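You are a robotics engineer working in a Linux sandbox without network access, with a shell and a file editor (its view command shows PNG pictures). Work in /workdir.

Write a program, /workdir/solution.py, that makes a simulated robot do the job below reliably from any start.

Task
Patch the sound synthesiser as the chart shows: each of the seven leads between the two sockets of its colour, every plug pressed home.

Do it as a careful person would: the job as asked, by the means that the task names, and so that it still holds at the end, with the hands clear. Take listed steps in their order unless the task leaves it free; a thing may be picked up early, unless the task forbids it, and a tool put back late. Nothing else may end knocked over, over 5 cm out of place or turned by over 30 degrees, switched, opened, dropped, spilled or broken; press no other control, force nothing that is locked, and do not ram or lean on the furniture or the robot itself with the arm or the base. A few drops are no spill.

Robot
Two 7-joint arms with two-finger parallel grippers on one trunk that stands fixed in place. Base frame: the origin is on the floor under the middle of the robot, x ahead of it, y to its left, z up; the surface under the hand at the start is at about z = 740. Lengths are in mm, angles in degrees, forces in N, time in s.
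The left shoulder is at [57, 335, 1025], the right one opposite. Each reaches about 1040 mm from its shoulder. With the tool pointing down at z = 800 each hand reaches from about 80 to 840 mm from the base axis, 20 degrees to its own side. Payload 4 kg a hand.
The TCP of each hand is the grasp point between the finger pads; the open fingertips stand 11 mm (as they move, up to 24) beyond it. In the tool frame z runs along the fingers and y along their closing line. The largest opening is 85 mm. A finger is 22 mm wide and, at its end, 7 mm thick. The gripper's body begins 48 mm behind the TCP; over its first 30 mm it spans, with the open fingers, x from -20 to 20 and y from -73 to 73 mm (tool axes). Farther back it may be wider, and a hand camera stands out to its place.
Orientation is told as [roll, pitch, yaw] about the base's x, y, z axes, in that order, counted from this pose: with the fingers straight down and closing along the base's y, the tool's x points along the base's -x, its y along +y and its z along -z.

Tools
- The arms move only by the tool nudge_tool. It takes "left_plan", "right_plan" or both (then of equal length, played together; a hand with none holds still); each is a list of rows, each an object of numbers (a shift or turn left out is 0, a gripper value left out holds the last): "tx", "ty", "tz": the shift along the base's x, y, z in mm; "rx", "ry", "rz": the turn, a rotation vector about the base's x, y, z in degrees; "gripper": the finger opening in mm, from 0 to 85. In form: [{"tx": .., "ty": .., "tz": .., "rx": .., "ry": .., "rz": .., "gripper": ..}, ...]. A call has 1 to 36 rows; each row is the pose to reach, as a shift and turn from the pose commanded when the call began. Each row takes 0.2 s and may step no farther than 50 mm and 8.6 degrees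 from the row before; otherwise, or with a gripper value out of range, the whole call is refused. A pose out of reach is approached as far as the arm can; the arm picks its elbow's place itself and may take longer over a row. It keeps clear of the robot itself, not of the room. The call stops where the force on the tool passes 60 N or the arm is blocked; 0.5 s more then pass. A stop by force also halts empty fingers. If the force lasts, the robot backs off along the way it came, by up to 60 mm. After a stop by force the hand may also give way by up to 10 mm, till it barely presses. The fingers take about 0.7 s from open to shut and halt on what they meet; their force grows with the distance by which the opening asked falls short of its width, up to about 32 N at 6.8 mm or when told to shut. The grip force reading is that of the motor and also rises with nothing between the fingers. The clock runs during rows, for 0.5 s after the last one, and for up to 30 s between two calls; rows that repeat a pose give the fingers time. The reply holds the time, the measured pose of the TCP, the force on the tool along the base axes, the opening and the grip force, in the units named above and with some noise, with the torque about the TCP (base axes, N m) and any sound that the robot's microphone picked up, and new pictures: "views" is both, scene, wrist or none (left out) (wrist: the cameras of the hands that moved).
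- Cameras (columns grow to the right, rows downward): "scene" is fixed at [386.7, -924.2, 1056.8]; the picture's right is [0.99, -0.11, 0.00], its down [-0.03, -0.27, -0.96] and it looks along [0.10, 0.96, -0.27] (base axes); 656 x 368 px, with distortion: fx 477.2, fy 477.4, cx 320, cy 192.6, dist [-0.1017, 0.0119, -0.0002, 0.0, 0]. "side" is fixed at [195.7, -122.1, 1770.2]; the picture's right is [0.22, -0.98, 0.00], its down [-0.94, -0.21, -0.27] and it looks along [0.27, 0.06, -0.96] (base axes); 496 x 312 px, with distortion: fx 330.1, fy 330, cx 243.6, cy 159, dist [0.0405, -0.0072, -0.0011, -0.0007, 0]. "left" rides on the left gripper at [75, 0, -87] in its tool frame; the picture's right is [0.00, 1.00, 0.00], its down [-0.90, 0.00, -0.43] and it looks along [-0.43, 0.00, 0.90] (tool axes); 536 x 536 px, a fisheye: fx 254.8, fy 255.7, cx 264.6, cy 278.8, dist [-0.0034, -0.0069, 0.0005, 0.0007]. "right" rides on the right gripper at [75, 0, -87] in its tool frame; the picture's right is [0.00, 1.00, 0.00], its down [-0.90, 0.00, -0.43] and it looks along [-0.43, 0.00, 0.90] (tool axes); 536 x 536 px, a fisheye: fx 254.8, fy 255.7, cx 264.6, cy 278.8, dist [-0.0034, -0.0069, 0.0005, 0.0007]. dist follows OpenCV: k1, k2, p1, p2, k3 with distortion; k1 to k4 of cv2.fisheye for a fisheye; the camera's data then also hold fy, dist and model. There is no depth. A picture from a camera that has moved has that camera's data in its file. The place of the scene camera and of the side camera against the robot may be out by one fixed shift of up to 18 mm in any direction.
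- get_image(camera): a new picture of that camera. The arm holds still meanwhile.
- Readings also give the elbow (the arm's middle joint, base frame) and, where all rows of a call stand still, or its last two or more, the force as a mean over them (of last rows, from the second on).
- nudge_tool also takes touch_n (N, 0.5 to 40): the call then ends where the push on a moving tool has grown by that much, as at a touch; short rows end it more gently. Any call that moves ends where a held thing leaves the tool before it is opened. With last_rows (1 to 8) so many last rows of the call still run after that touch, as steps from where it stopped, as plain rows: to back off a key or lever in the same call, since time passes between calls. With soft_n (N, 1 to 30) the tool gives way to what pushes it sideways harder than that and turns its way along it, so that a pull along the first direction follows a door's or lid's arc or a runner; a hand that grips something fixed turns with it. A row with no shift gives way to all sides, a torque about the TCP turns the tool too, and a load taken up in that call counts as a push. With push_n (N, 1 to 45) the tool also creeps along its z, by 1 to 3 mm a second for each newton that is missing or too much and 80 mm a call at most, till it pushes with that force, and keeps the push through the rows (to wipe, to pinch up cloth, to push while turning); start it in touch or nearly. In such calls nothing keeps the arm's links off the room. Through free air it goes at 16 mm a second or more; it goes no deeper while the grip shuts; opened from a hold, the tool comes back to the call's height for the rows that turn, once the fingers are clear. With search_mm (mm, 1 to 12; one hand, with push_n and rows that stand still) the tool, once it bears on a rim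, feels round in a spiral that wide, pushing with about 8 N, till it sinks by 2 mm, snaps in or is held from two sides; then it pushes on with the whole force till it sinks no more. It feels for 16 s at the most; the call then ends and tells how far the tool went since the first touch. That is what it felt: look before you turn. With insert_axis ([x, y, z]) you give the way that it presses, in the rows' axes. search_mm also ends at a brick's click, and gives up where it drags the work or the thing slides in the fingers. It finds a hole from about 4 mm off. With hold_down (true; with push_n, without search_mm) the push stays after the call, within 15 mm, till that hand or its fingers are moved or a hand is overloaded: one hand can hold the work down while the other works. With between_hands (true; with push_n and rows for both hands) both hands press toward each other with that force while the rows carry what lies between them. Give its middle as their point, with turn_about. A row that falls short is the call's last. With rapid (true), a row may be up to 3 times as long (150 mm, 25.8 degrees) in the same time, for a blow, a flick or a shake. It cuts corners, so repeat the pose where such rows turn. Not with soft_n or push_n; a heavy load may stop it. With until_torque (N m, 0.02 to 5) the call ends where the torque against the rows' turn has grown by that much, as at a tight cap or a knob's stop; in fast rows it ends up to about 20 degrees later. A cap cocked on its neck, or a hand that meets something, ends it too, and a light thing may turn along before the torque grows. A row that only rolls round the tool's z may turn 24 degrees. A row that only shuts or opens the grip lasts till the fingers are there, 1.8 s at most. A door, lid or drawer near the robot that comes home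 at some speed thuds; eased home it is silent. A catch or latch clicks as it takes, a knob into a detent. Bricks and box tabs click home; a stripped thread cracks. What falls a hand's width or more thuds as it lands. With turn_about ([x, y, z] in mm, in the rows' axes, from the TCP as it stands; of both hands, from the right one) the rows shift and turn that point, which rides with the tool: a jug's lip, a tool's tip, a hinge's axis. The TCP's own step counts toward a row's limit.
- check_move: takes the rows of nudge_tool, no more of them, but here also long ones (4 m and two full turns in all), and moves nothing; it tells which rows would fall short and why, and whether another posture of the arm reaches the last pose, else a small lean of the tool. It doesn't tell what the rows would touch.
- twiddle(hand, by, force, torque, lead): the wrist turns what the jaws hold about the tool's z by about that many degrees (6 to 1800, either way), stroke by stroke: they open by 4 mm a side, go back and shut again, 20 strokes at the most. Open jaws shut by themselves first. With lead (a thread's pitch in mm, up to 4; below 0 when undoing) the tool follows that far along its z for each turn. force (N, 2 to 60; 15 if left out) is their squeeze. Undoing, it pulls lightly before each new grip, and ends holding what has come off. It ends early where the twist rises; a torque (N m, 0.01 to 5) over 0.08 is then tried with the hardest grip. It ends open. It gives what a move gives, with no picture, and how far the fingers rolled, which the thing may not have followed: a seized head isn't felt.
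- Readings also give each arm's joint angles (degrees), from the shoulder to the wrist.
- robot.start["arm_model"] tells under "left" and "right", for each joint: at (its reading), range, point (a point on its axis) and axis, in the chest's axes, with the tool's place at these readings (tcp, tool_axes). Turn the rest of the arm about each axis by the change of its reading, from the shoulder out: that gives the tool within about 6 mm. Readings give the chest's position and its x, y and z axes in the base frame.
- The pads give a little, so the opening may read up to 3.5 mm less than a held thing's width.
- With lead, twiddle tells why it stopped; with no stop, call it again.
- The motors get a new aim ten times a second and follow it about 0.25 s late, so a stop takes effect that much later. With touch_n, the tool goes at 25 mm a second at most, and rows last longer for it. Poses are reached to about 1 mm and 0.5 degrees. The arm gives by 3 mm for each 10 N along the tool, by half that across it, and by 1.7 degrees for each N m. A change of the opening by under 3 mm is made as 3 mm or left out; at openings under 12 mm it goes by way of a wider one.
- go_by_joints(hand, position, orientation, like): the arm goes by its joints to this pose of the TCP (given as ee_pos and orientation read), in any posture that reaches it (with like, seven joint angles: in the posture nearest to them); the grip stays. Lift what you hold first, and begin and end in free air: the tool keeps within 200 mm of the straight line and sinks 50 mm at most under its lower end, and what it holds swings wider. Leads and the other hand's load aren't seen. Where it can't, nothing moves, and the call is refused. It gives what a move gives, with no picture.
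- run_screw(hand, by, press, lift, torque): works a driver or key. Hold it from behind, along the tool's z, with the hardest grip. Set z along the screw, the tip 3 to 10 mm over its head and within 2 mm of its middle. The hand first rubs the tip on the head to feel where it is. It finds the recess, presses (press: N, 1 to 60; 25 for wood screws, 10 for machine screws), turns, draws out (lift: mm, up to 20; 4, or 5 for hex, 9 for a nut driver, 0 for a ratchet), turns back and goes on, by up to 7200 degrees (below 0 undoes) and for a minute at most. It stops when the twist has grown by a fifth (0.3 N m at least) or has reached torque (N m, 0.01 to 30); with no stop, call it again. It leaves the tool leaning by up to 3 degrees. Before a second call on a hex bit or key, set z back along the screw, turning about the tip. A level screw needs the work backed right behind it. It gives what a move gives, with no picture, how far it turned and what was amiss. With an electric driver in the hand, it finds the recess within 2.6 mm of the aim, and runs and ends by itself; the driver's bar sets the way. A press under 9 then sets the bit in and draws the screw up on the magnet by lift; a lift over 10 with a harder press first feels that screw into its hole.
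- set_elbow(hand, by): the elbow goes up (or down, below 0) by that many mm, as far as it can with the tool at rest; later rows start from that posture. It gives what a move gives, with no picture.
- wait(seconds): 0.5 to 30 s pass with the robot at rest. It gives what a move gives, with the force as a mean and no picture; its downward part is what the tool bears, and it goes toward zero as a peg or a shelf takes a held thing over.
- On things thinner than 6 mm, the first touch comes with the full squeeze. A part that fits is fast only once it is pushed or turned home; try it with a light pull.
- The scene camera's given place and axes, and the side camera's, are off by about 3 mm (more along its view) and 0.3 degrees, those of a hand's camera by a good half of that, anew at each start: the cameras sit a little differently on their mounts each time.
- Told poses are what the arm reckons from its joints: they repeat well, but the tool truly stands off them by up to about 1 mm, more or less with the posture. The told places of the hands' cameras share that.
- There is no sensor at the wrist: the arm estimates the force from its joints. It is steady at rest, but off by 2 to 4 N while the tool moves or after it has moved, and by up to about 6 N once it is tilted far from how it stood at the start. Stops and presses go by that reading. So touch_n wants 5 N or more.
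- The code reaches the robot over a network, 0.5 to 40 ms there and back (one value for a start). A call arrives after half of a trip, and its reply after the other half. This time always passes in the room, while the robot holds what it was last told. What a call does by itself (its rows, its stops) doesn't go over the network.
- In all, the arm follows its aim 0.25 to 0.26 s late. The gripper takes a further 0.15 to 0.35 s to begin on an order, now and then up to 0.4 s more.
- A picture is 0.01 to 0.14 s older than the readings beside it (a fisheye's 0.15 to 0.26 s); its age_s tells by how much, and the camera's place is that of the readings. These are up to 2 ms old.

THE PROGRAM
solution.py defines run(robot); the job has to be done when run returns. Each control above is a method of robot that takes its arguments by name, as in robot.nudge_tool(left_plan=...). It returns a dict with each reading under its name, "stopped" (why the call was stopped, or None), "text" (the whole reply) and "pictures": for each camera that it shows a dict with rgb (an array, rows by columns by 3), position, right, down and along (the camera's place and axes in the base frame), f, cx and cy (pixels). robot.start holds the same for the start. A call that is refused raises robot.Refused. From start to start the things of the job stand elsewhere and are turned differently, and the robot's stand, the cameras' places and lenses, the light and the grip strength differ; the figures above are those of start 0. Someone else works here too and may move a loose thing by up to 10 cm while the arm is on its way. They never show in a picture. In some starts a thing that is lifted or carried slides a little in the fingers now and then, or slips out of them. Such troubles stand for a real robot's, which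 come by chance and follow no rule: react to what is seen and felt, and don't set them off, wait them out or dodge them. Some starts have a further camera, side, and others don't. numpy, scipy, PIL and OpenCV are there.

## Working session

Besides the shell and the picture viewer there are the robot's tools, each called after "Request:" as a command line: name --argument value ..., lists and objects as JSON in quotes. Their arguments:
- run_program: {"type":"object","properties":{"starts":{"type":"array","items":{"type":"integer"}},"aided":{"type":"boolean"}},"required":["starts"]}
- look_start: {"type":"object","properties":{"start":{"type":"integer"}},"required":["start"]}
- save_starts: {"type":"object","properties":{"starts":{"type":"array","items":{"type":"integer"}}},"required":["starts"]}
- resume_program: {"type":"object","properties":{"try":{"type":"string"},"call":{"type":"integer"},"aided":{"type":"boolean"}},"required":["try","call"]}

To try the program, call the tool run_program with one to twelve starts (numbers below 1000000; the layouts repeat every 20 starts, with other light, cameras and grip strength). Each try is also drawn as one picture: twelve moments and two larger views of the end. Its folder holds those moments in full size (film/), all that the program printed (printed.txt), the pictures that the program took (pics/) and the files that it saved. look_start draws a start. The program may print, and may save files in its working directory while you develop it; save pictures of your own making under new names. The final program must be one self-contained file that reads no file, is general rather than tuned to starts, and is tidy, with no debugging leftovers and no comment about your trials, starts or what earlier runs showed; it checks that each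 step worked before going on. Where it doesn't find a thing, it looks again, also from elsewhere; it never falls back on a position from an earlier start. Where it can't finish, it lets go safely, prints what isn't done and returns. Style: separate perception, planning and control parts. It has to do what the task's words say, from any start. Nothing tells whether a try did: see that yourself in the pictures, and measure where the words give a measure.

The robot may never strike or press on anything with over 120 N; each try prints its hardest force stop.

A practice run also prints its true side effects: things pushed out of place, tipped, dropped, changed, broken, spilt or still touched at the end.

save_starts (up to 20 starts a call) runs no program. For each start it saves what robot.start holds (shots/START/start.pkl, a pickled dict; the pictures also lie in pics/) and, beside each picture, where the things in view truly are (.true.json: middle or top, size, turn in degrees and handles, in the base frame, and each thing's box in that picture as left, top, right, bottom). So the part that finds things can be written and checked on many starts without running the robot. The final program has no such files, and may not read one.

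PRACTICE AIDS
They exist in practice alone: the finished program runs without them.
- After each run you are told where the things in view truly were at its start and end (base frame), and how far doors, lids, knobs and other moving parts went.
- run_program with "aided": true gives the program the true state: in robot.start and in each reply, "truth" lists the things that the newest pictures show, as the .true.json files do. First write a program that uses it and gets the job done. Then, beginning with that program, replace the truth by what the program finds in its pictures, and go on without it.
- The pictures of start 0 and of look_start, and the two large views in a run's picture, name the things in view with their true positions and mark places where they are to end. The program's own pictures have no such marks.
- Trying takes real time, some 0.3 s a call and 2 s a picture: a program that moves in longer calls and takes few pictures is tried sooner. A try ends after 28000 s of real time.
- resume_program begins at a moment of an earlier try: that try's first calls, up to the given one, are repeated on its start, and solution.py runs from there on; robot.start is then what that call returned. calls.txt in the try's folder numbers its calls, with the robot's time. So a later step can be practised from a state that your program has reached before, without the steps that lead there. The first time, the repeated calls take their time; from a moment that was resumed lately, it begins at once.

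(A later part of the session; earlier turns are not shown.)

```bash
cd /workdir && wc -l src/*.py dev/*.py && cat src/a_head.py src/b_view.py src/c_panel.py src/d_colour.py
```

```text
   131 src/a_head.py
   151 src/b_view.py
   104 src/c_panel.py
    98 src/d_colour.py
   212 src/e_plugs.py
   423 src/f_plan.py
   128 src/g_control.py
   393 src/h_job.py
    40 dev/base.py
    37 dev/cam.py
    65 dev/debug.py
    19 dev/e1.py
    28 dev/e2.py
    17 dev/e3.py
    13 dev/e4.py
    18 dev/e5.py
    12 dev/e6.py
    22 dev/e7.py
    24 dev/e8.py
    18 dev/e9.py
     4 dev/ed.py
     8 dev/g1.py
     8 dev/g2.py
    38 dev/k1.py
    13 dev/k2.py
    28 dev/kin.py
    20 dev/lay.py
    81 dev/mock.py
    54 dev/off.py
    11 dev/swing.py
     8 dev/two.py
  2226 total
"""Patch a desktop synthesiser as its chart shows.

One hand lifts a lead by a plug, the other takes the plug that hangs from it, and each hand
presses its plug into the socket that the chart names. Lengths are in mm, angles in degrees.

Parts: geometry, perception, planning, control, and the job itself.
"""
import itertools
from dataclasses import dataclass, field

import cv2
import numpy as np
from scipy import ndimage, optimize
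from scipy.spatial.transform import Rotation

# ======================================================================================
# Geometry
# ======================================================================================

X, Y, Z = np.eye(3)
TOOL_DOWN = np.diag([-1.0, 1.0, -1.0])
HANDS = ("left", "right")
SIDE = {"left": 1.0, "right": -1.0}
OTHER = {"left": "right", "right": "left"}

TABLE_Z = 740.0
PANEL_HEIGHT = 45.0
COLUMN_PITCH, ROW_PITCH = 54.0, 34.0
SOCKETS = [(c, r) for c, rows in enumerate((2, 3, 3, 3, 3, 1)) for r in range(rows)]
CASE_FRONT, CASE_BACK, CASE_HALF_WIDTH = -62.0, 100.0, 175.0

PIN, BARREL, RELIEF = 14.0, 26.0, 8.0
PIN_RADIUS, BARREL_RADIUS, CORD_RADIUS = 1.75, 5.5, 1.9
CORD_LENGTH = 300.0

FINGER_TIP, FINGER_HALF_WIDTH = 24.0, 11.0
CAMERA_IN_TOOL = np.array([75.0, 0.0, -87.0])


def unit(v):
    v = np.asarray(v, float)
    return v / np.maximum(np.linalg.norm(v, axis=-1, keepdims=True), 1e-9)


def turn(axis, degrees):
    return Rotation.from_rotvec(unit(axis) * np.radians(degrees)).as_matrix()


def heading(degrees):
    return np.array([np.cos(np.radians(degrees)), np.sin(np.radians(degrees)), 0.0])


def bearing(v):
    return float(np.degrees(np.arctan2(v[1], v[0])))


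def wrap(degrees):
    return (degrees + 180.0) % 360.0 - 180.0


def angle_between(a, b):
    return float(np.degrees(np.arccos(np.clip(unit(a) @ unit(b), -1.0, 1.0))))


def attitude(yaw, pitch):
    """Tool axes: pitch below 0 points the fingers along the yaw, with the camera underneath."""
    return turn(Z, yaw) @ turn(Y, pitch) @ TOOL_DOWN


@dataclass
class Pose:
    p: np.ndarray
    R: np.ndarray

    def world(self, local):
        return self.p + np.asarray(local, float) @ self.R.T

    def local(self, world):
        return (np.asarray(world, float) - self.p) @ self.R

    def shifted(self, by):
        return Pose(self.p + np.asarray(by, float), self.R)

    def backed(self, distance):
        return self.shifted(-distance * self.R[:, 2])

    def blend(self, other, share):
        spin = Rotation.from_matrix(other.R @ self.R.T).as_rotvec()
        return Pose(self.p + share * (other.p - self.p),
                    Rotation.from_rotvec(share * spin).as_matrix() @ self.R)

    def gap(self, other):
        """Distance and angle to another pose."""
        return (float(np.linalg.norm(other.p - self.p)),
                float(np.degrees(Rotation.from_matrix(other.R @ self.R.T).magnitude())))


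def placing(local, world, R):
    """The tool pose with axes R that puts a point of the tool on a point of the room."""
    return Pose(np.asarray(world, float) - R @ np.asarray(local, float), R)


def socket_place(socket):
    """A socket (column, row) in the panel's frame: x towards the knobs, y to the left."""
    return np.array([ROW_PITCH * (1 - socket[1]), COLUMN_PITCH * (2.5 - socket[0]), 0.0])


@dataclass
class Plug:
    """A plug by its shoulder (where the pin leaves the barrel) and the way its pin points."""
    shoulder: np.ndarray
    axis: np.ndarray
    score: float = 0.0

    def at(self, behind):
        return self.shoulder - behind * self.axis

    @property
    def tip(self):
        return self.at(-PIN)

    @property
    def middle(self):
        return self.at(BARREL / 2)

    def seen_from(self, pose):
        return Plug(pose.local(self.shoulder), self.axis @ pose.R, self.score)

    def carried_by(self, pose):
        return Plug(pose.world(self.shoulder), pose.R @ self.axis, self.score)


# ======================================================================================
# Perception: cameras
# ======================================================================================

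FIELD_OF_VIEW = 58.0


class View:
    """A picture from a hand's fisheye camera, with the pose of the tool that carried it."""

    def __init__(self, picture, tool, opening, mount=CAMERA_IN_TOOL):
        self.rgb = np.asarray(picture["rgb"], np.float32)
        self.tool, self.opening = tool, opening
        self.position = tool.world(mount)
        u, _, vt = np.linalg.svd(np.array([picture["right"], picture["down"], picture["along"]], float))
        self.axes = u @ vt
        self.focal = np.array([picture["f"], picture.get("fy", picture["f"])], float)
        self.centre = np.array([picture["cx"], picture["cy"]], float)
        self.dist = np.asarray(picture.get("dist", np.zeros(4)), float)
        self.log = np.log(cv2.GaussianBlur(self.rgb, (0, 0), 0.6) + 6.0)
        self.light = self.log.mean(axis=2)
        self.maps = {}

    def _bend(self, angle):
        k, a = self.dist, angle * angle
        return 1 + a * (k[0] + a * (k[1] + a * (k[2] + a * k[3])))

    def project(self, points):
        q = (np.asarray(points, float) - self.position) @ self.axes.T
        radius = np.maximum(np.hypot(q[..., 0], q[..., 1]), 1e-9)
        angle = np.minimum(np.arctan2(radius, q[..., 2]), 1.5)
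        return q[..., :2] * (angle * self._bend(angle) / radius)[..., None] * self.focal + self.centre

    def ray(self, pixels):
        flat = (np.asarray(pixels, float) - self.centre) / self.focal
        bent = np.maximum(np.linalg.norm(flat, axis=-1), 1e-9)
        angle = bent
        for _ in range(5):
            angle = bent / self._bend(angle)
        q = np.concatenate([flat * (np.sin(angle) / bent)[..., None], np.cos(angle)[..., None]], axis=-1)
        return q @ self.axes

    def on_level(self, pixels, z):
        ray = self.ray(pixels)
        return self.position + ray * ((z - self.position[2]) / np.minimum(ray[..., 2], -1e-3))[..., None]

    def sample(self, image, points):
        return pick(image, self.project(points))

    def in_field(self, points):
        return unit(np.asarray(points, float) - self.position) @ self.axes[2] > np.cos(np.radians(FIELD_OF_VIEW))

    def behind_gripper(self, points):
        """Whether the line of sight to each point runs into the camera's own gripper."""
        eye = self.tool.local(self.position)
        way = self.tool.local(points) - eye
        half = self.opening / 2
        tip = finger_tip(self.opening)
        hidden = np.zeros(way.shape[:-1], bool)
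        for x in (19.0, 11.0, 0.0, -11.0):
            share = (x - eye[0]) / np.minimum(way[..., 0], -1e-6)
            y, z = np.abs(eye[1] + share * way[..., 1]), eye[2] + share * way[..., 2]
            pad = (z < tip + 1) & (y > half - 0.5) & (y < half + 10 + 0.12 * (tip - z)) & (x < 12)
            links = (z < tip - 34) & (y > np.interp(z, [-50, tip - 40], [3, half - 1])) \
                & (y < np.interp(z, [-70, tip - 34], [80, half + 30]))
            hidden |= (share < 1) & (pad | links | ((z < -44) & (y < 80)))
        return hidden

    def sees(self, points):
        return self.in_field(points) & ~self.behind_gripper(points)


def finger_tip(opening):
    """How far the fingertips stand beyond the TCP."""
    return float(np.interp(opening, [0, 12, 25, 40, 55, 70, 85], [24.0, 24.0, 23.5, 22.0, 19.6, 16.0, 11.0]))


def pick(image, pixels):
    """Bilinear samples of an image at pixel positions of any shape."""
    flat = np.asarray(pixels, np.float32).reshape(-1, 2)
    count, width = len(flat), 4096
    padded = np.zeros((-(-count // width) * width, 2), np.float32) if count > width else flat
    if count > width:
        padded[:count] = flat
    grid = padded.reshape(-1, min(width, len(padded)), 2)
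    values = cv2.remap(image, grid, None, cv2.INTER_LINEAR, borderMode=cv2.BORDER_REPLICATE)
    return values.reshape((-1,) + image.shape[2:])[:count].reshape(np.shape(pixels)[:-1] + image.shape[2:])


def level_grid(centre, half_x, half_y, step, z):
    """Points of a level rectangle; rows run along x and columns along y."""
    xs = centre[0] + np.arange(-half_x, half_x + step / 2, step)
    ys = centre[1] + np.arange(-half_y, half_y + step / 2, step)
    gx, gy = np.meshgrid(xs, ys, indexing="ij")
    return np.stack([gx, gy, np.full_like(gx, z)], axis=-1)


def climb(score, start, steps, rounds=4, shrink=0.5):
    """Maximise a score that takes many parameter rows at once, by a shrinking pattern search."""
    best, steps = np.array(start, float), np.array(steps, float)
    if len(best) <= 4:
        pattern = np.array(list(itertools.product((0, -1, 1), repeat=len(best))), float)
    else:
        every = np.array(list(itertools.product((0, -1, 1), repeat=len(best))), float)
        pattern = every[np.abs(every).sum(axis=1) <= 3]
    value = 0.0
    for _ in range(rounds):
        for _ in range(12):
            trials = best + pattern * steps
            values = score(trials)
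            winner = int(np.argmax(values))
            best, value = trials[winner], float(values[winner])
            if winner == 0:
                break
        steps = steps * shrink
    return best, value


PAD_OUTLINE = np.array([[9.0, 50.76, 1.0], [9.0, 50.76, 10.8], [9.0, 42.5, 10.8],
                        [-10.33, 42.5, 10.7], [-10.33, 42.5, -12.0]])


def camera_mount(views):
    """Where the camera truly sits on its gripper, from the outline of the wide open fingertips."""
    shares = np.linspace(0.2, 0.8, 7)[:, None]
    points, ahead = [], []
    for a, b in zip(PAD_OUTLINE[:-1], PAD_OUTLINE[1:]):
        points.append(a + shares * (b - a))
        ahead.append(points[-1] + unit(b - a))
    mirror = np.array([1.0, -1.0, 1.0])
    points, ahead = np.vstack(points), np.vstack(ahead)
    points, ahead = np.vstack([points, points * mirror]), np.vstack([ahead, ahead * mirror])
    outward = np.repeat([1.0, -1.0], len(points) // 2)[:, None]

    def contrast(offsets):
        total = np.zeros(len(offsets))
        for view in views:
            here = view.project(view.tool.world(points - offsets[:, None]))
            along = unit(view.project(view.tool.world(ahead - offsets[:, None])) - here)
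            normal = outward * np.stack([-along[..., 1], along[..., 0]], axis=-1)
            grey = view.rgb.mean(axis=2)
            outside, inside = pick(grey, here + 0.9 * normal), pick(grey, here - 0.9 * normal)
            level = pick(grey, here + 3.0 * normal) + 10.0
            total += np.clip((outside - inside) / np.maximum(level, outside + 10.0), -0.1, 0.6).mean(axis=1)
        return total / len(views) - 0.0002 * (offsets ** 2).sum(axis=1)

    coarse = np.array(list(itertools.product(*[np.arange(-span, span + 0.1, 0.8) for span in (4.8, 4.8, 8.0)])))
    offset, _ = climb(contrast, coarse[np.argmax(contrast(coarse))], [0.4] * 3)
    return views[0].tool.local(views[0].position) + offset


# ======================================================================================
# Perception: the panel
# ======================================================================================

def _panel_marks():
    """Dark points of the panel's print, each with two light points beside it."""
    dark, beside = [], []
    for socket in SOCKETS:
        for degrees in range(0, 360, 30):
            way = heading(degrees)
            dark.append(socket_place(socket) + 4.7 * way)
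            beside.append([socket_place(socket) + 7.3 * way] * 2)
    for y in COLUMN_PITCH * np.arange(-2, 3):
        for x in np.arange(-52.0, 60.0, 6.0):
            dark.append([x, y, 0.0])
            beside.append([[x, y - 2.4, 0.0], [x, y + 2.4, 0.0]])
    return np.array(dark), np.array(beside)


PANEL_DARK, PANEL_BESIDE = _panel_marks()


def panel_pose(x, y, z, yaw):
    return Pose(np.array([x, y, z], float), turn(Z, yaw))


def _panel_template(step):
    """The panel's dark print as seen from above, with a margin."""
    grid = level_grid((0.0, 0.0), 66.0, 168.0, 0.5, 0.0)
    dark = np.zeros(grid.shape[:2], np.float32)
    for socket in SOCKETS:
        dark[np.linalg.norm(grid - socket_place(socket), axis=-1) < 6.0] = 1.0
    for y in COLUMN_PITCH * np.arange(-2, 3):
        dark[(np.abs(grid[..., 1] - y) < 1.0) & (grid[..., 0] > -60.0)] = 1.0
    for column in range(6):
        knob = socket_place((column, 1)) + 64.0 * X
        dark[np.linalg.norm(grid - knob, axis=-1) < 9.0] = 1.0
    dark[(np.abs(grid[..., 1]) > 161.0) | ((grid[..., 0] < -58.5) & (grid[..., 0] > -62.0))] = 1.0
    size = (int(168.0 / step) * 2 + 1, int(66.0 / step) * 2 + 1)
    return _band(-cv2.resize(dark, size, interpolation=cv2.INTER_AREA), step)


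def _band(image, step):
    return cv2.GaussianBlur(image, (0, 0), 2.2 / step) - cv2.GaussianBlur(image, (0, 0), 8.0 / step)


def search_panel(view, around, reach, yaws):
    """Likely poses of the panel within reach of a point, the best match first."""
    step = 2.0
    template = _panel_template(step)
    grid = level_grid((0.0, 0.0), reach + 66.0, reach + 168.0, step, 0.0)
    found = []
    for yaw in yaws:
        frame = panel_pose(around[0], around[1], TABLE_Z + PANEL_HEIGHT, yaw)
        points = frame.world(grid)
        seen = cv2.erode(view.sees(points).astype(np.uint8), np.ones((5, 5), np.uint8))
        image = np.clip(_band(view.sample(view.light, points), step), -0.3, 0.2) * seen
        match = cv2.matchTemplate(image, template, cv2.TM_CCORR)
        energy = cv2.matchTemplate(image ** 2, np.ones_like(template), cv2.TM_CCORR)
        match /= np.sqrt((energy + 0.001 * template.size) * (template ** 2).sum())
        i, j = np.unravel_index(np.argmax(match), match.shape)
        found.append((float(match[i, j]), Pose(frame.world([i * step - reach, j * step - reach, 0.0]), frame.R)))
    return [pose for _, pose in sorted(found, key=lambda item: -item[0])[:3]]


def _print_contrast(view, params, dark, beside):
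    """For rows of (x, y, z, yaw): how much darker each printed mark is than what lies beside it."""
    cos, sin = np.cos(np.radians(params[:, 3:])), np.sin(np.radians(params[:, 3:]))

    def light(marks):
        points = np.stack([params[:, :1] + cos * marks[:, 0] - sin * marks[:, 1],
                           params[:, 1:2] + sin * marks[:, 0] + cos * marks[:, 1],
                           params[:, 2:3] + marks[:, 2]], axis=-1)
        return view.sample(view.light, points)

    return np.tanh((0.5 * (light(beside[:, 0]) + light(beside[:, 1])) - light(dark)) / 0.7)


def fit_panel(view, guess, slack=3.0):
    """The panel's pose as this view has it, and how well its print matches (0 to 1)."""
    points = guess.world(PANEL_DARK)
    sight = points - view.position
    pixels_per_mm = view.focal[0] * np.abs(unit(sight)[:, 2]) / np.linalg.norm(sight, axis=1)
    usable = view.sees(points) & (pixels_per_mm > 0.3)
    if usable.sum() < 40:
        return guess, 0.0
    dark, beside = PANEL_DARK[usable], PANEL_BESIDE[usable]

    def score(params):
        return _print_contrast(view, params, dark, beside).mean(axis=1)

    start = np.r_[guess.p, bearing(guess.R[:, 0])]
    shifts = np.arange(-slack, slack + 0.1, 1.0)
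    trials = start + np.array(list(itertools.product(shifts, shifts, (-1.5, 0, 1.5), (-0.7, 0, 0.7))))
    best, _ = climb(score, trials[np.argmax(score(trials))], [0.8, 0.8, 0.6, 0.4], rounds=5, shrink=0.6)
    matched = _print_contrast(view, best[None], dark, beside)[0]
    return panel_pose(*best), float((matched > 0.12).mean())


def find_panel(view, around, reach, yaws):
    fits = [fit_panel(view, guess) for guess in search_panel(view, around, reach, yaws)]
    return max(fits, key=lambda fit: fit[1])



# ======================================================================================
# Perception: colours
# ======================================================================================

# Tints are (log red - log green, log blue - log green), counted from the table's wood.
WOOD_TINT = np.array([0.255, -0.335], np.float32)
TINTS = {"red": (0.70, 0.18), "yellow": (0.01, -0.72), "orange": (0.45, -0.36), "blue": (-0.47, 0.82),
         "purple": (0.14, 0.88), "green": (-0.76, -0.12), "white": (-0.18, 0.26)}
BACKGROUND_TINTS = [(0.0, 0.0), (0.08, -0.08)]


def tint_map(view):
    """Each pixel's tint, with the picture's colour cast taken out by way of the wood."""
    if "tint" not in view.maps:
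        tint = view.log[..., ::2] - view.log[..., 1:2]
        lit = tint[::3, ::3][view.light[::3, ::3] > np.log(45.0)]
        wood = WOOD_TINT
        for _ in range(6):
            near = lit[np.linalg.norm(lit - wood, axis=1) < 0.13]
            wood = near.mean(axis=0) if len(near) > 300 else wood
        view.maps["tint"] = tint - wood
    return view.maps["tint"]


def likeness(view, colour):
    """From 0 to 1 for each pixel: how much more it looks like this colour than like any other."""
    if colour not in view.maps:
        tint, own = tint_map(view), np.array(TINTS[colour], np.float32)
        rivals = np.array(BACKGROUND_TINTS + [t for name, t in TINTS.items() if name != colour], np.float32)
        ways = (own - rivals) / ((own - rivals) ** 2).sum(axis=1, keepdims=True)
        margin = (tint @ ways.T - (ways * (own + rivals) / 2).sum(axis=1)).min(axis=2)
        result = np.clip(0.5 + 1.5 * margin, 0.0, 1.0)
        if colour == "white":
            usual = np.percentile(view.light[100:-100:3, 100:-100:3], 70)
            result *= np.clip(1.0 + (view.light - usual + 0.45) / 0.35, 0.0, 1.0)
        view.maps[colour] = result.astype(np.float32)
    return view.maps[colour]


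def woodenness(view, points):
    """The share of these points that show bare wood."""
    return float((np.linalg.norm(view.sample(tint_map(view), points), axis=-1) < 0.17).mean())


# ======================================================================================
# Perception: the chart
# ======================================================================================

CHART_HALF_WIDTH, CHART_LENGTH, CHART_LEAN = 215.0, 300.0, 27.0
CHART_DOTS = np.array([[63.6 * (column - 2.5), 201.0 - 40.0 * row, 0.0] for column, row in SOCKETS])


def chart_pose(x, y, z, yaw, lean):
    """The chart's frame: from the middle of its lower edge, x to the right and y up its face."""
    up = np.sin(np.radians(lean)) * heading(yaw) + np.cos(np.radians(lean)) * Z
    right = heading(yaw - 90.0)
    return Pose(np.array([x, y, z], float), np.c_[right, up, np.cross(right, up)])


def find_chart(view, panel):
    """The pose of the chart behind the panel, from the grid of dots in its diagram."""
    paper = np.log(cv2.medianBlur(view.rgb.astype(np.uint8), 21) + np.float32(6.0))
    spots = cv2.erode(np.tanh(np.linalg.norm(view.log - paper, axis=2) / 0.6), np.ones((4, 4), np.uint8))
    spots = cv2.GaussianBlur(spots, (0, 0), 1.6) - cv2.GaussianBlur(spots, (0, 0), 6.0)

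    def score(params):
        return np.array([view.sample(spots, chart_pose(*row).world(CHART_DOTS)).mean() for row in params])

    feet = panel.world(level_grid((200.0, 0.0), 140.0, 240.0, 4.0, -PANEL_HEIGHT)).reshape(-1, 3)
    starts = []
    for yaw in bearing(panel.R[:, 0]) + np.arange(-45.0, 46.0, 3.0):
        dots = chart_pose(0.0, 0.0, 0.0, yaw, CHART_LEAN).world(CHART_DOTS)
        values = view.sample(spots, feet[:, None] + dots).mean(axis=1)
        starts.append((values.max(), np.r_[feet[np.argmax(values)], yaw, CHART_LEAN]))
    starts.sort(key=lambda start: -start[0])
    fits = [climb(score, start, [2.0, 2.0, 1.0, 1.0, 0.3], rounds=2) for _, start in starts[:3]]
    return chart_pose(*max(fits, key=lambda fit: fit[1])[0])


def read_chart(view, chart):
    """The two sockets that the chart gives each colour, or None if it doesn't read clearly."""
    dots = chart.world(CHART_DOTS)
    if not view.sees(dots).all():
        return None
    ring = np.array([heading(degrees) for degrees in range(0, 360, 30)])
    inside = chart.world(CHART_DOTS[:, None] + 3.0 * ring)
    tints = np.median(view.sample(tint_map(view), inside), axis=1)
    lighter = np.median(view.sample(view.light, inside), axis=1) \
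        - np.median(view.sample(view.light, chart.world(CHART_DOTS[:, None] + 15.0 * ring)), axis=1)
    names = [name for name in TINTS for _ in range(2)]
    costs = np.linalg.norm(tints[:, None] - np.array([TINTS[name] for name in names]), axis=2)
    costs[:, [name == "white" for name in names]] += 3.0 * np.maximum(0.05 - lighter, 0.0)[:, None]
    rows, columns = optimize.linear_sum_assignment(costs)
    if any(costs[row, column] > min(0.55, costs[row].min() + 0.05) for row, column in zip(rows, columns)):
        return None
    return {name: [SOCKETS[row] for row, column in zip(rows, columns) if names[column] == name] for name in TINTS}
```

```bash
cd /workdir && cat src/e_plugs.py
```

```text
# ======================================================================================
# Perception: plugs
# ======================================================================================

LYING_MATCH, GLIMPSE_MATCH, HANGING_MATCH, HELD_MATCH, SEATED_MATCH = 0.77, 0.58, 0.7, 0.45, 0.55
FLANKS = np.array([(behind, radius, side) for side in (-1.0, 1.0) for behind, radius in
                   [(t, BARREL_RADIUS) for t in (1.5, 6.0, 10.5, 15.0, 19.5, 23.5)] + [(29.0, 3.5), (33.0, 2.6)]])
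RIM_ANGLES = np.radians([38.0, 58.0, 122.0, 142.0])
STEP_ANGLES = np.radians([28.0, 152.0])
OUTLINE_WEIGHTS = unit(np.r_[np.ones(len(FLANKS)), np.full(len(RIM_ANGLES), 1.5), np.ones(len(STEP_ANGLES))] ** 0.5) ** 2


def outline_match(view, colour, shoulders, axes, blur=1.2, on_panel=False):
    """How well plugs at these places (one a row) match the picture; about 1 for a clear match.

    Against the panel a white plug has no colour of its own, and goes by its edges alone.
    """
    sight = shoulders - BARREL / 2 * axes - view.position
    reach = np.linalg.norm(sight, axis=1, keepdims=True)
    sight = sight / reach
    across = unit(np.cross(axes, sight))
    lengthwise = np.cross(sight, across)
    depthwise = np.cross(across, axes) * np.where((axes * sight).sum(axis=1, keepdims=True) > 0, -1.0, 1.0)
    shoulders, axes, across, lengthwise, depthwise = (v[:, None] for v in (shoulders, axes, across, lengthwise, depthwise))
    gap = (blur * reach / view.focal[0])[:, None]

    def rim(angles, way):
        return BARREL_RADIUS * (np.cos(angles)[:, None] * across + way * np.sin(angles)[:, None] * depthwise)

    behind, radius, side = (FLANKS[:, k, None] for k in range(3))
    edges = np.concatenate([shoulders - behind * axes + radius * side * across,
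                            shoulders + rim(RIM_ANGLES, 1.0),
                            shoulders - (BARREL - 0.5) * axes + rim(STEP_ANGLES, -1.0)], axis=1)
    outward = np.concatenate([side * across,
                              np.repeat(lengthwise, len(RIM_ANGLES), axis=1),
                              unit(np.sign(np.cos(STEP_ANGLES))[:, None] * across - lengthwise)], axis=1)
    inner, outer = view.project(edges - gap * outward), view.project(edges + gap * outward)
    contrast = np.linalg.norm(pick(view.log, inner) - pick(view.log, outer), axis=-1)
    if on_panel and colour == "white":
        return 1.5 * (contrast / (contrast + 0.4)) @ OUTLINE_WEIGHTS

    like = likeness(view, colour)
    coloured = pick(like, inner) - pick(like, outer)
    filled = view.sample(like, shoulders - np.array([[3.0], [9.0], [15.0], [21.0], [28.0], [35.0]]) * axes)
    pin = shoulders + np.array([[5.0], [8.0], [11.0]]) * axes
    metal = view.sample(view.log, pin)
    pin_shows = np.minimum(*[np.linalg.norm(metal - view.sample(view.log, pin + s * (PIN_RADIUS + 1.5 * gap) * across), axis=-1)
                             for s in (-1.0, 1.0)])
    beside_pin = view.sample(like, np.concatenate([pin + s * 4.0 * across for s in (-1.0, 1.0)], axis=1))
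    return ((0.45 * coloured + 0.3 * np.tanh(contrast / 0.6)) @ OUTLINE_WEIGHTS + 0.3 * filled.mean(axis=1)
            + 0.08 * np.tanh(pin_shows / 0.4).mean(axis=1) - 0.15 * beside_pin.mean(axis=1))


def blobs(view, colour, points, size, count):
    """Indices into a grid of points where the colour is thickest, the thickest first."""
    like = view.sample(likeness(view, colour), points) * view.sees(points)
    thick = cv2.GaussianBlur(like, (0, 0), 0.6 * size) - cv2.GaussianBlur(like, (0, 0), 2.2 * size)
    peaks = np.argwhere((thick == ndimage.maximum_filter(thick, int(3 * size) | 1)) & (thick > 0.1))
    return [tuple(index) for index in peaks[np.argsort(-thick[tuple(peaks.T)])][:count]]


def _lying(params):
    """Shoulders and axes of plugs on the table, for rows of (x, y, yaw) of the barrel's middle."""
    yaw = np.radians(params[:, 2])
    axes = np.stack([np.cos(yaw), np.sin(yaw), np.zeros_like(yaw)], axis=1)
    middles = np.c_[params[:, :2], np.full(len(params), TABLE_Z + BARREL_RADIUS)]
    return middles + BARREL / 2 * axes, axes


def lying_plugs(view, colour, around, reach, least=LYING_MATCH):
    """Plugs of a colour that lie on the table near a point, the clearest first."""
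    step = 2.0
    grid = level_grid(around, reach, reach, step, TABLE_Z + BARREL_RADIUS)
    nudges = np.array([(along * heading(yaw)[0], along * heading(yaw)[1], yaw)
                       for yaw in range(0, 360, 12) for along in (-6, -3, 0, 3, 6, 9)], float)
    found = []
    for index in blobs(view, colour, grid, BARREL_RADIUS / step, 14):
        trials = np.r_[grid[index][:2], 0.0] + nudges
        rough = outline_match(view, colour, *_lying(trials), blur=2.0)
        fits = []
        for half in (trials[:, 2] < 180, trials[:, 2] >= 180):
            start = trials[half][np.argmax(rough[half])]
            fits.append(climb(lambda params: outline_match(view, colour, *_lying(params)), start, [1.5, 1.5, 5.0], rounds=3))
        best, score = max(fits, key=lambda fit: fit[1])
        shoulders, axes = _lying(best[None])
        plug = Plug(shoulders[0], axes[0], score)
        sideways = 12.0 * np.cross(Z, plug.axis)
        flanks = np.array([plug.at(behind) for behind in np.linspace(-10.0, 36.0, 12)])
        if score > least and woodenness(view, np.array([flanks + sideways, flanks - sideways])) > 0.3:
            found.append(plug)
    found.sort(key=lambda plug: -plug.score)
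    return [plug for k, plug in enumerate(found)
            if all(np.linalg.norm(plug.middle - better.middle) > 10.0 for better in found[:k])]


def clutter_beside(view, colour, plug):
    """How much of other leads lies where the fingers would come down on a lying plug."""
    sideways = np.cross(Z, plug.axis)
    points = np.array([plug.at(behind) + offset * sideways - 3.0 * Z
                       for behind in np.arange(0.0, 27.0, 2.0) for offset in np.arange(-18.0, 18.1, 2.0)])
    others = np.max([view.sample(likeness(view, name), points) for name in TINTS if name != colour], axis=0)
    return float((others > 0.5).mean())


def _hanging(params):
    """Shoulders and axes of hanging plugs, for rows of the barrel's middle and two leans."""
    axes = unit(np.c_[np.tan(np.radians(params[:, 3:5])), -np.ones(len(params))])
    return params[:, :3] + BARREL / 2 * axes, axes


def _fit_hanging(views, colour, start, doubt):
    def score(params, blur):
        return np.mean([outline_match(view, colour, *_hanging(params), blur) for view in views], axis=0) - doubt(params)

    leans = np.array([(0, 0, 0, a, b) for a in range(-45, 46, 9) for b in range(-45, 46, 9)], float)
    best = np.array(start, float)
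    for _ in range(2):
        trials = np.vstack([best, best * [1, 1, 1, 0, 0] + leans])
        best, _ = climb(lambda params: score(params, 2.2), trials[np.argmax(score(trials, 2.2))], [3.0, 3.0, 3.0, 6.0, 6.0], rounds=2)
    best, value = climb(lambda params: score(params, 1.2), best, [1.0, 1.0, 1.0, 2.5, 2.5], rounds=3)
    shoulders, axes = _hanging(best[None])
    return Plug(shoulders[0], axes[0], value)


def hanging_plug(views, colour, spot):
    """The plug that hangs near a spot, as all these views have it; None if there is none.

    A single view tells little of the depth, so there the expected height counts for much.
    """
    alone = len(views) == 1

    def doubt(params):
        off = params[:, :3] - spot
        stray = 1e-4 * np.maximum(np.hypot(off[:, 0], off[:, 1]) - 60.0, 0.0) ** 2 + 2e-4 * np.maximum(np.abs(off[:, 2]) - 30.0, 0.0) ** 2
        return stray + (1.0 if alone else 0.01) * (2e-5 * (params[:, 3:] ** 2).sum(axis=1) + 4e-4 * off[:, 2] ** 2)

    view, step = views[-1], 2.0
    sight = unit(spot - view.position)
    across = unit(np.cross(sight, Z))
    flat = level_grid((0.0, 0.0), 120.0, 90.0, step, 0.0)
    screen = spot + flat[..., :1] * across + flat[..., 1:2] * np.cross(across, sight)
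    offsets = np.array([(depth, rise, lean) for depth in np.arange(-100.0, 101.0, 4.0)
                        for rise in (-9, -6, -3, 0, 3, 6) for lean in range(-36, 37, 12)], float)
    starts = []
    for index in blobs(view, colour, screen, BARREL_RADIUS / step, 16):
        middles = screen[index] + offsets[:, :1] * unit(screen[index] - view.position) + offsets[:, 1:2] * Z
        trials = np.c_[middles, offsets[:, 2:] * across[:2]]
        trials = trials[doubt(trials) <= max(doubt(trials).min(), 0.25)]
        values = np.mean([outline_match(v, colour, *_hanging(trials), 2.0) for v in views], axis=0) - doubt(trials)
        starts.append((values.max(), trials[np.argmax(values)]))
    starts.sort(key=lambda start: -start[0])
    best = max((_fit_hanging(views, colour, start, doubt) for _, start in starts[:3]), key=lambda plug: plug.score, default=None)
    return best if best and best.score > (GLIMPSE_MATCH if alone else HANGING_MATCH) else None


def swing(views, colour, plug):
    """How far a plug that hangs about there has moved between two pictures from one place."""
    shifts = np.array(list(itertools.product(np.arange(-12.0, 12.1, 1.0), np.arange(-6.0, 6.1, 1.0))))
    sight = unit(plug.middle - views[0].position)
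    across = unit(np.cross(sight, Z))
    plane = np.array([across, np.cross(across, sight)])
    places = []
    for view in views:
        def score(params):
            return outline_match(view, colour, plug.shoulder + params @ plane, np.tile(plug.axis, (len(params), 1)))

        values = score(shifts)
        weights = np.exp((values - values.max()) / 0.03)
        places.append(weights @ shifts / weights.sum())
    return float(np.linalg.norm(places[0] - places[1]))


def held_plug(view, colour, guess):
    """A held plug's place in the tool's frame, as the hand's own camera has it.

    The pads keep the plug in the tool's middle plane, and the camera lies in that plane too:
    it tells how far the plug has slid, and by foreshortening how it has turned, but no depth.
    """
    tool = view.tool

    def plugs(params):
        slant = np.radians(grip_slant(guess) + params[:, 1])
        axes = np.stack([np.sin(slant), np.zeros_like(slant), np.cos(slant)], axis=1)
        return guess.middle * [1.0, 0.0, 1.0] + (params[:, :1] + BARREL / 2) * axes + params[:, 2:] * Y, axes

    def match(params, blur):
        shoulders, axes = plugs(params)
        return outline_match(view, colour, tool.world(shoulders), axes @ tool.R.T, blur, on_panel=True)

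    def score(params, blur):
        return match(params, blur) - (params ** 2) @ [0.0004, 0.004, 0.01]

    trials = np.array(list(itertools.product(range(-12, 13), range(-12, 13, 4), [0])), float)
    best, _ = climb(lambda params: score(params, 1.2), trials[np.argmax(score(trials, 1.8))], [0.8, 2.0, 0.4])
    shoulders, axes = plugs(best[None])
    return Plug(shoulders[0], axes[0], float(match(best[None], 1.2)[0]))


def grip_slant(plug):
    """The angle from the tool's z to a held plug's pin, towards the camera."""
    return float(np.degrees(np.arctan2(plug.axis[0], plug.axis[2])))


def standing_plug(view, colour, panel, socket):
    """How far a plug's shoulder stands above its socket, and how well such a plug matches."""
    rows = np.array(list(itertools.product(np.arange(-1.0, 13.0, 0.5), (-3, 0, 3), (-3, 0, 3))), float)
    axes = unit(np.c_[np.tan(np.radians(rows[:, 1:])), -np.ones(len(rows))])
    shoulders = panel.world(socket_place(socket)) - rows[:, :1] * axes
    values = outline_match(view, colour, shoulders, axes, on_panel=True)
    return float(rows[np.argmax(values), 0]), float(values.max())
```

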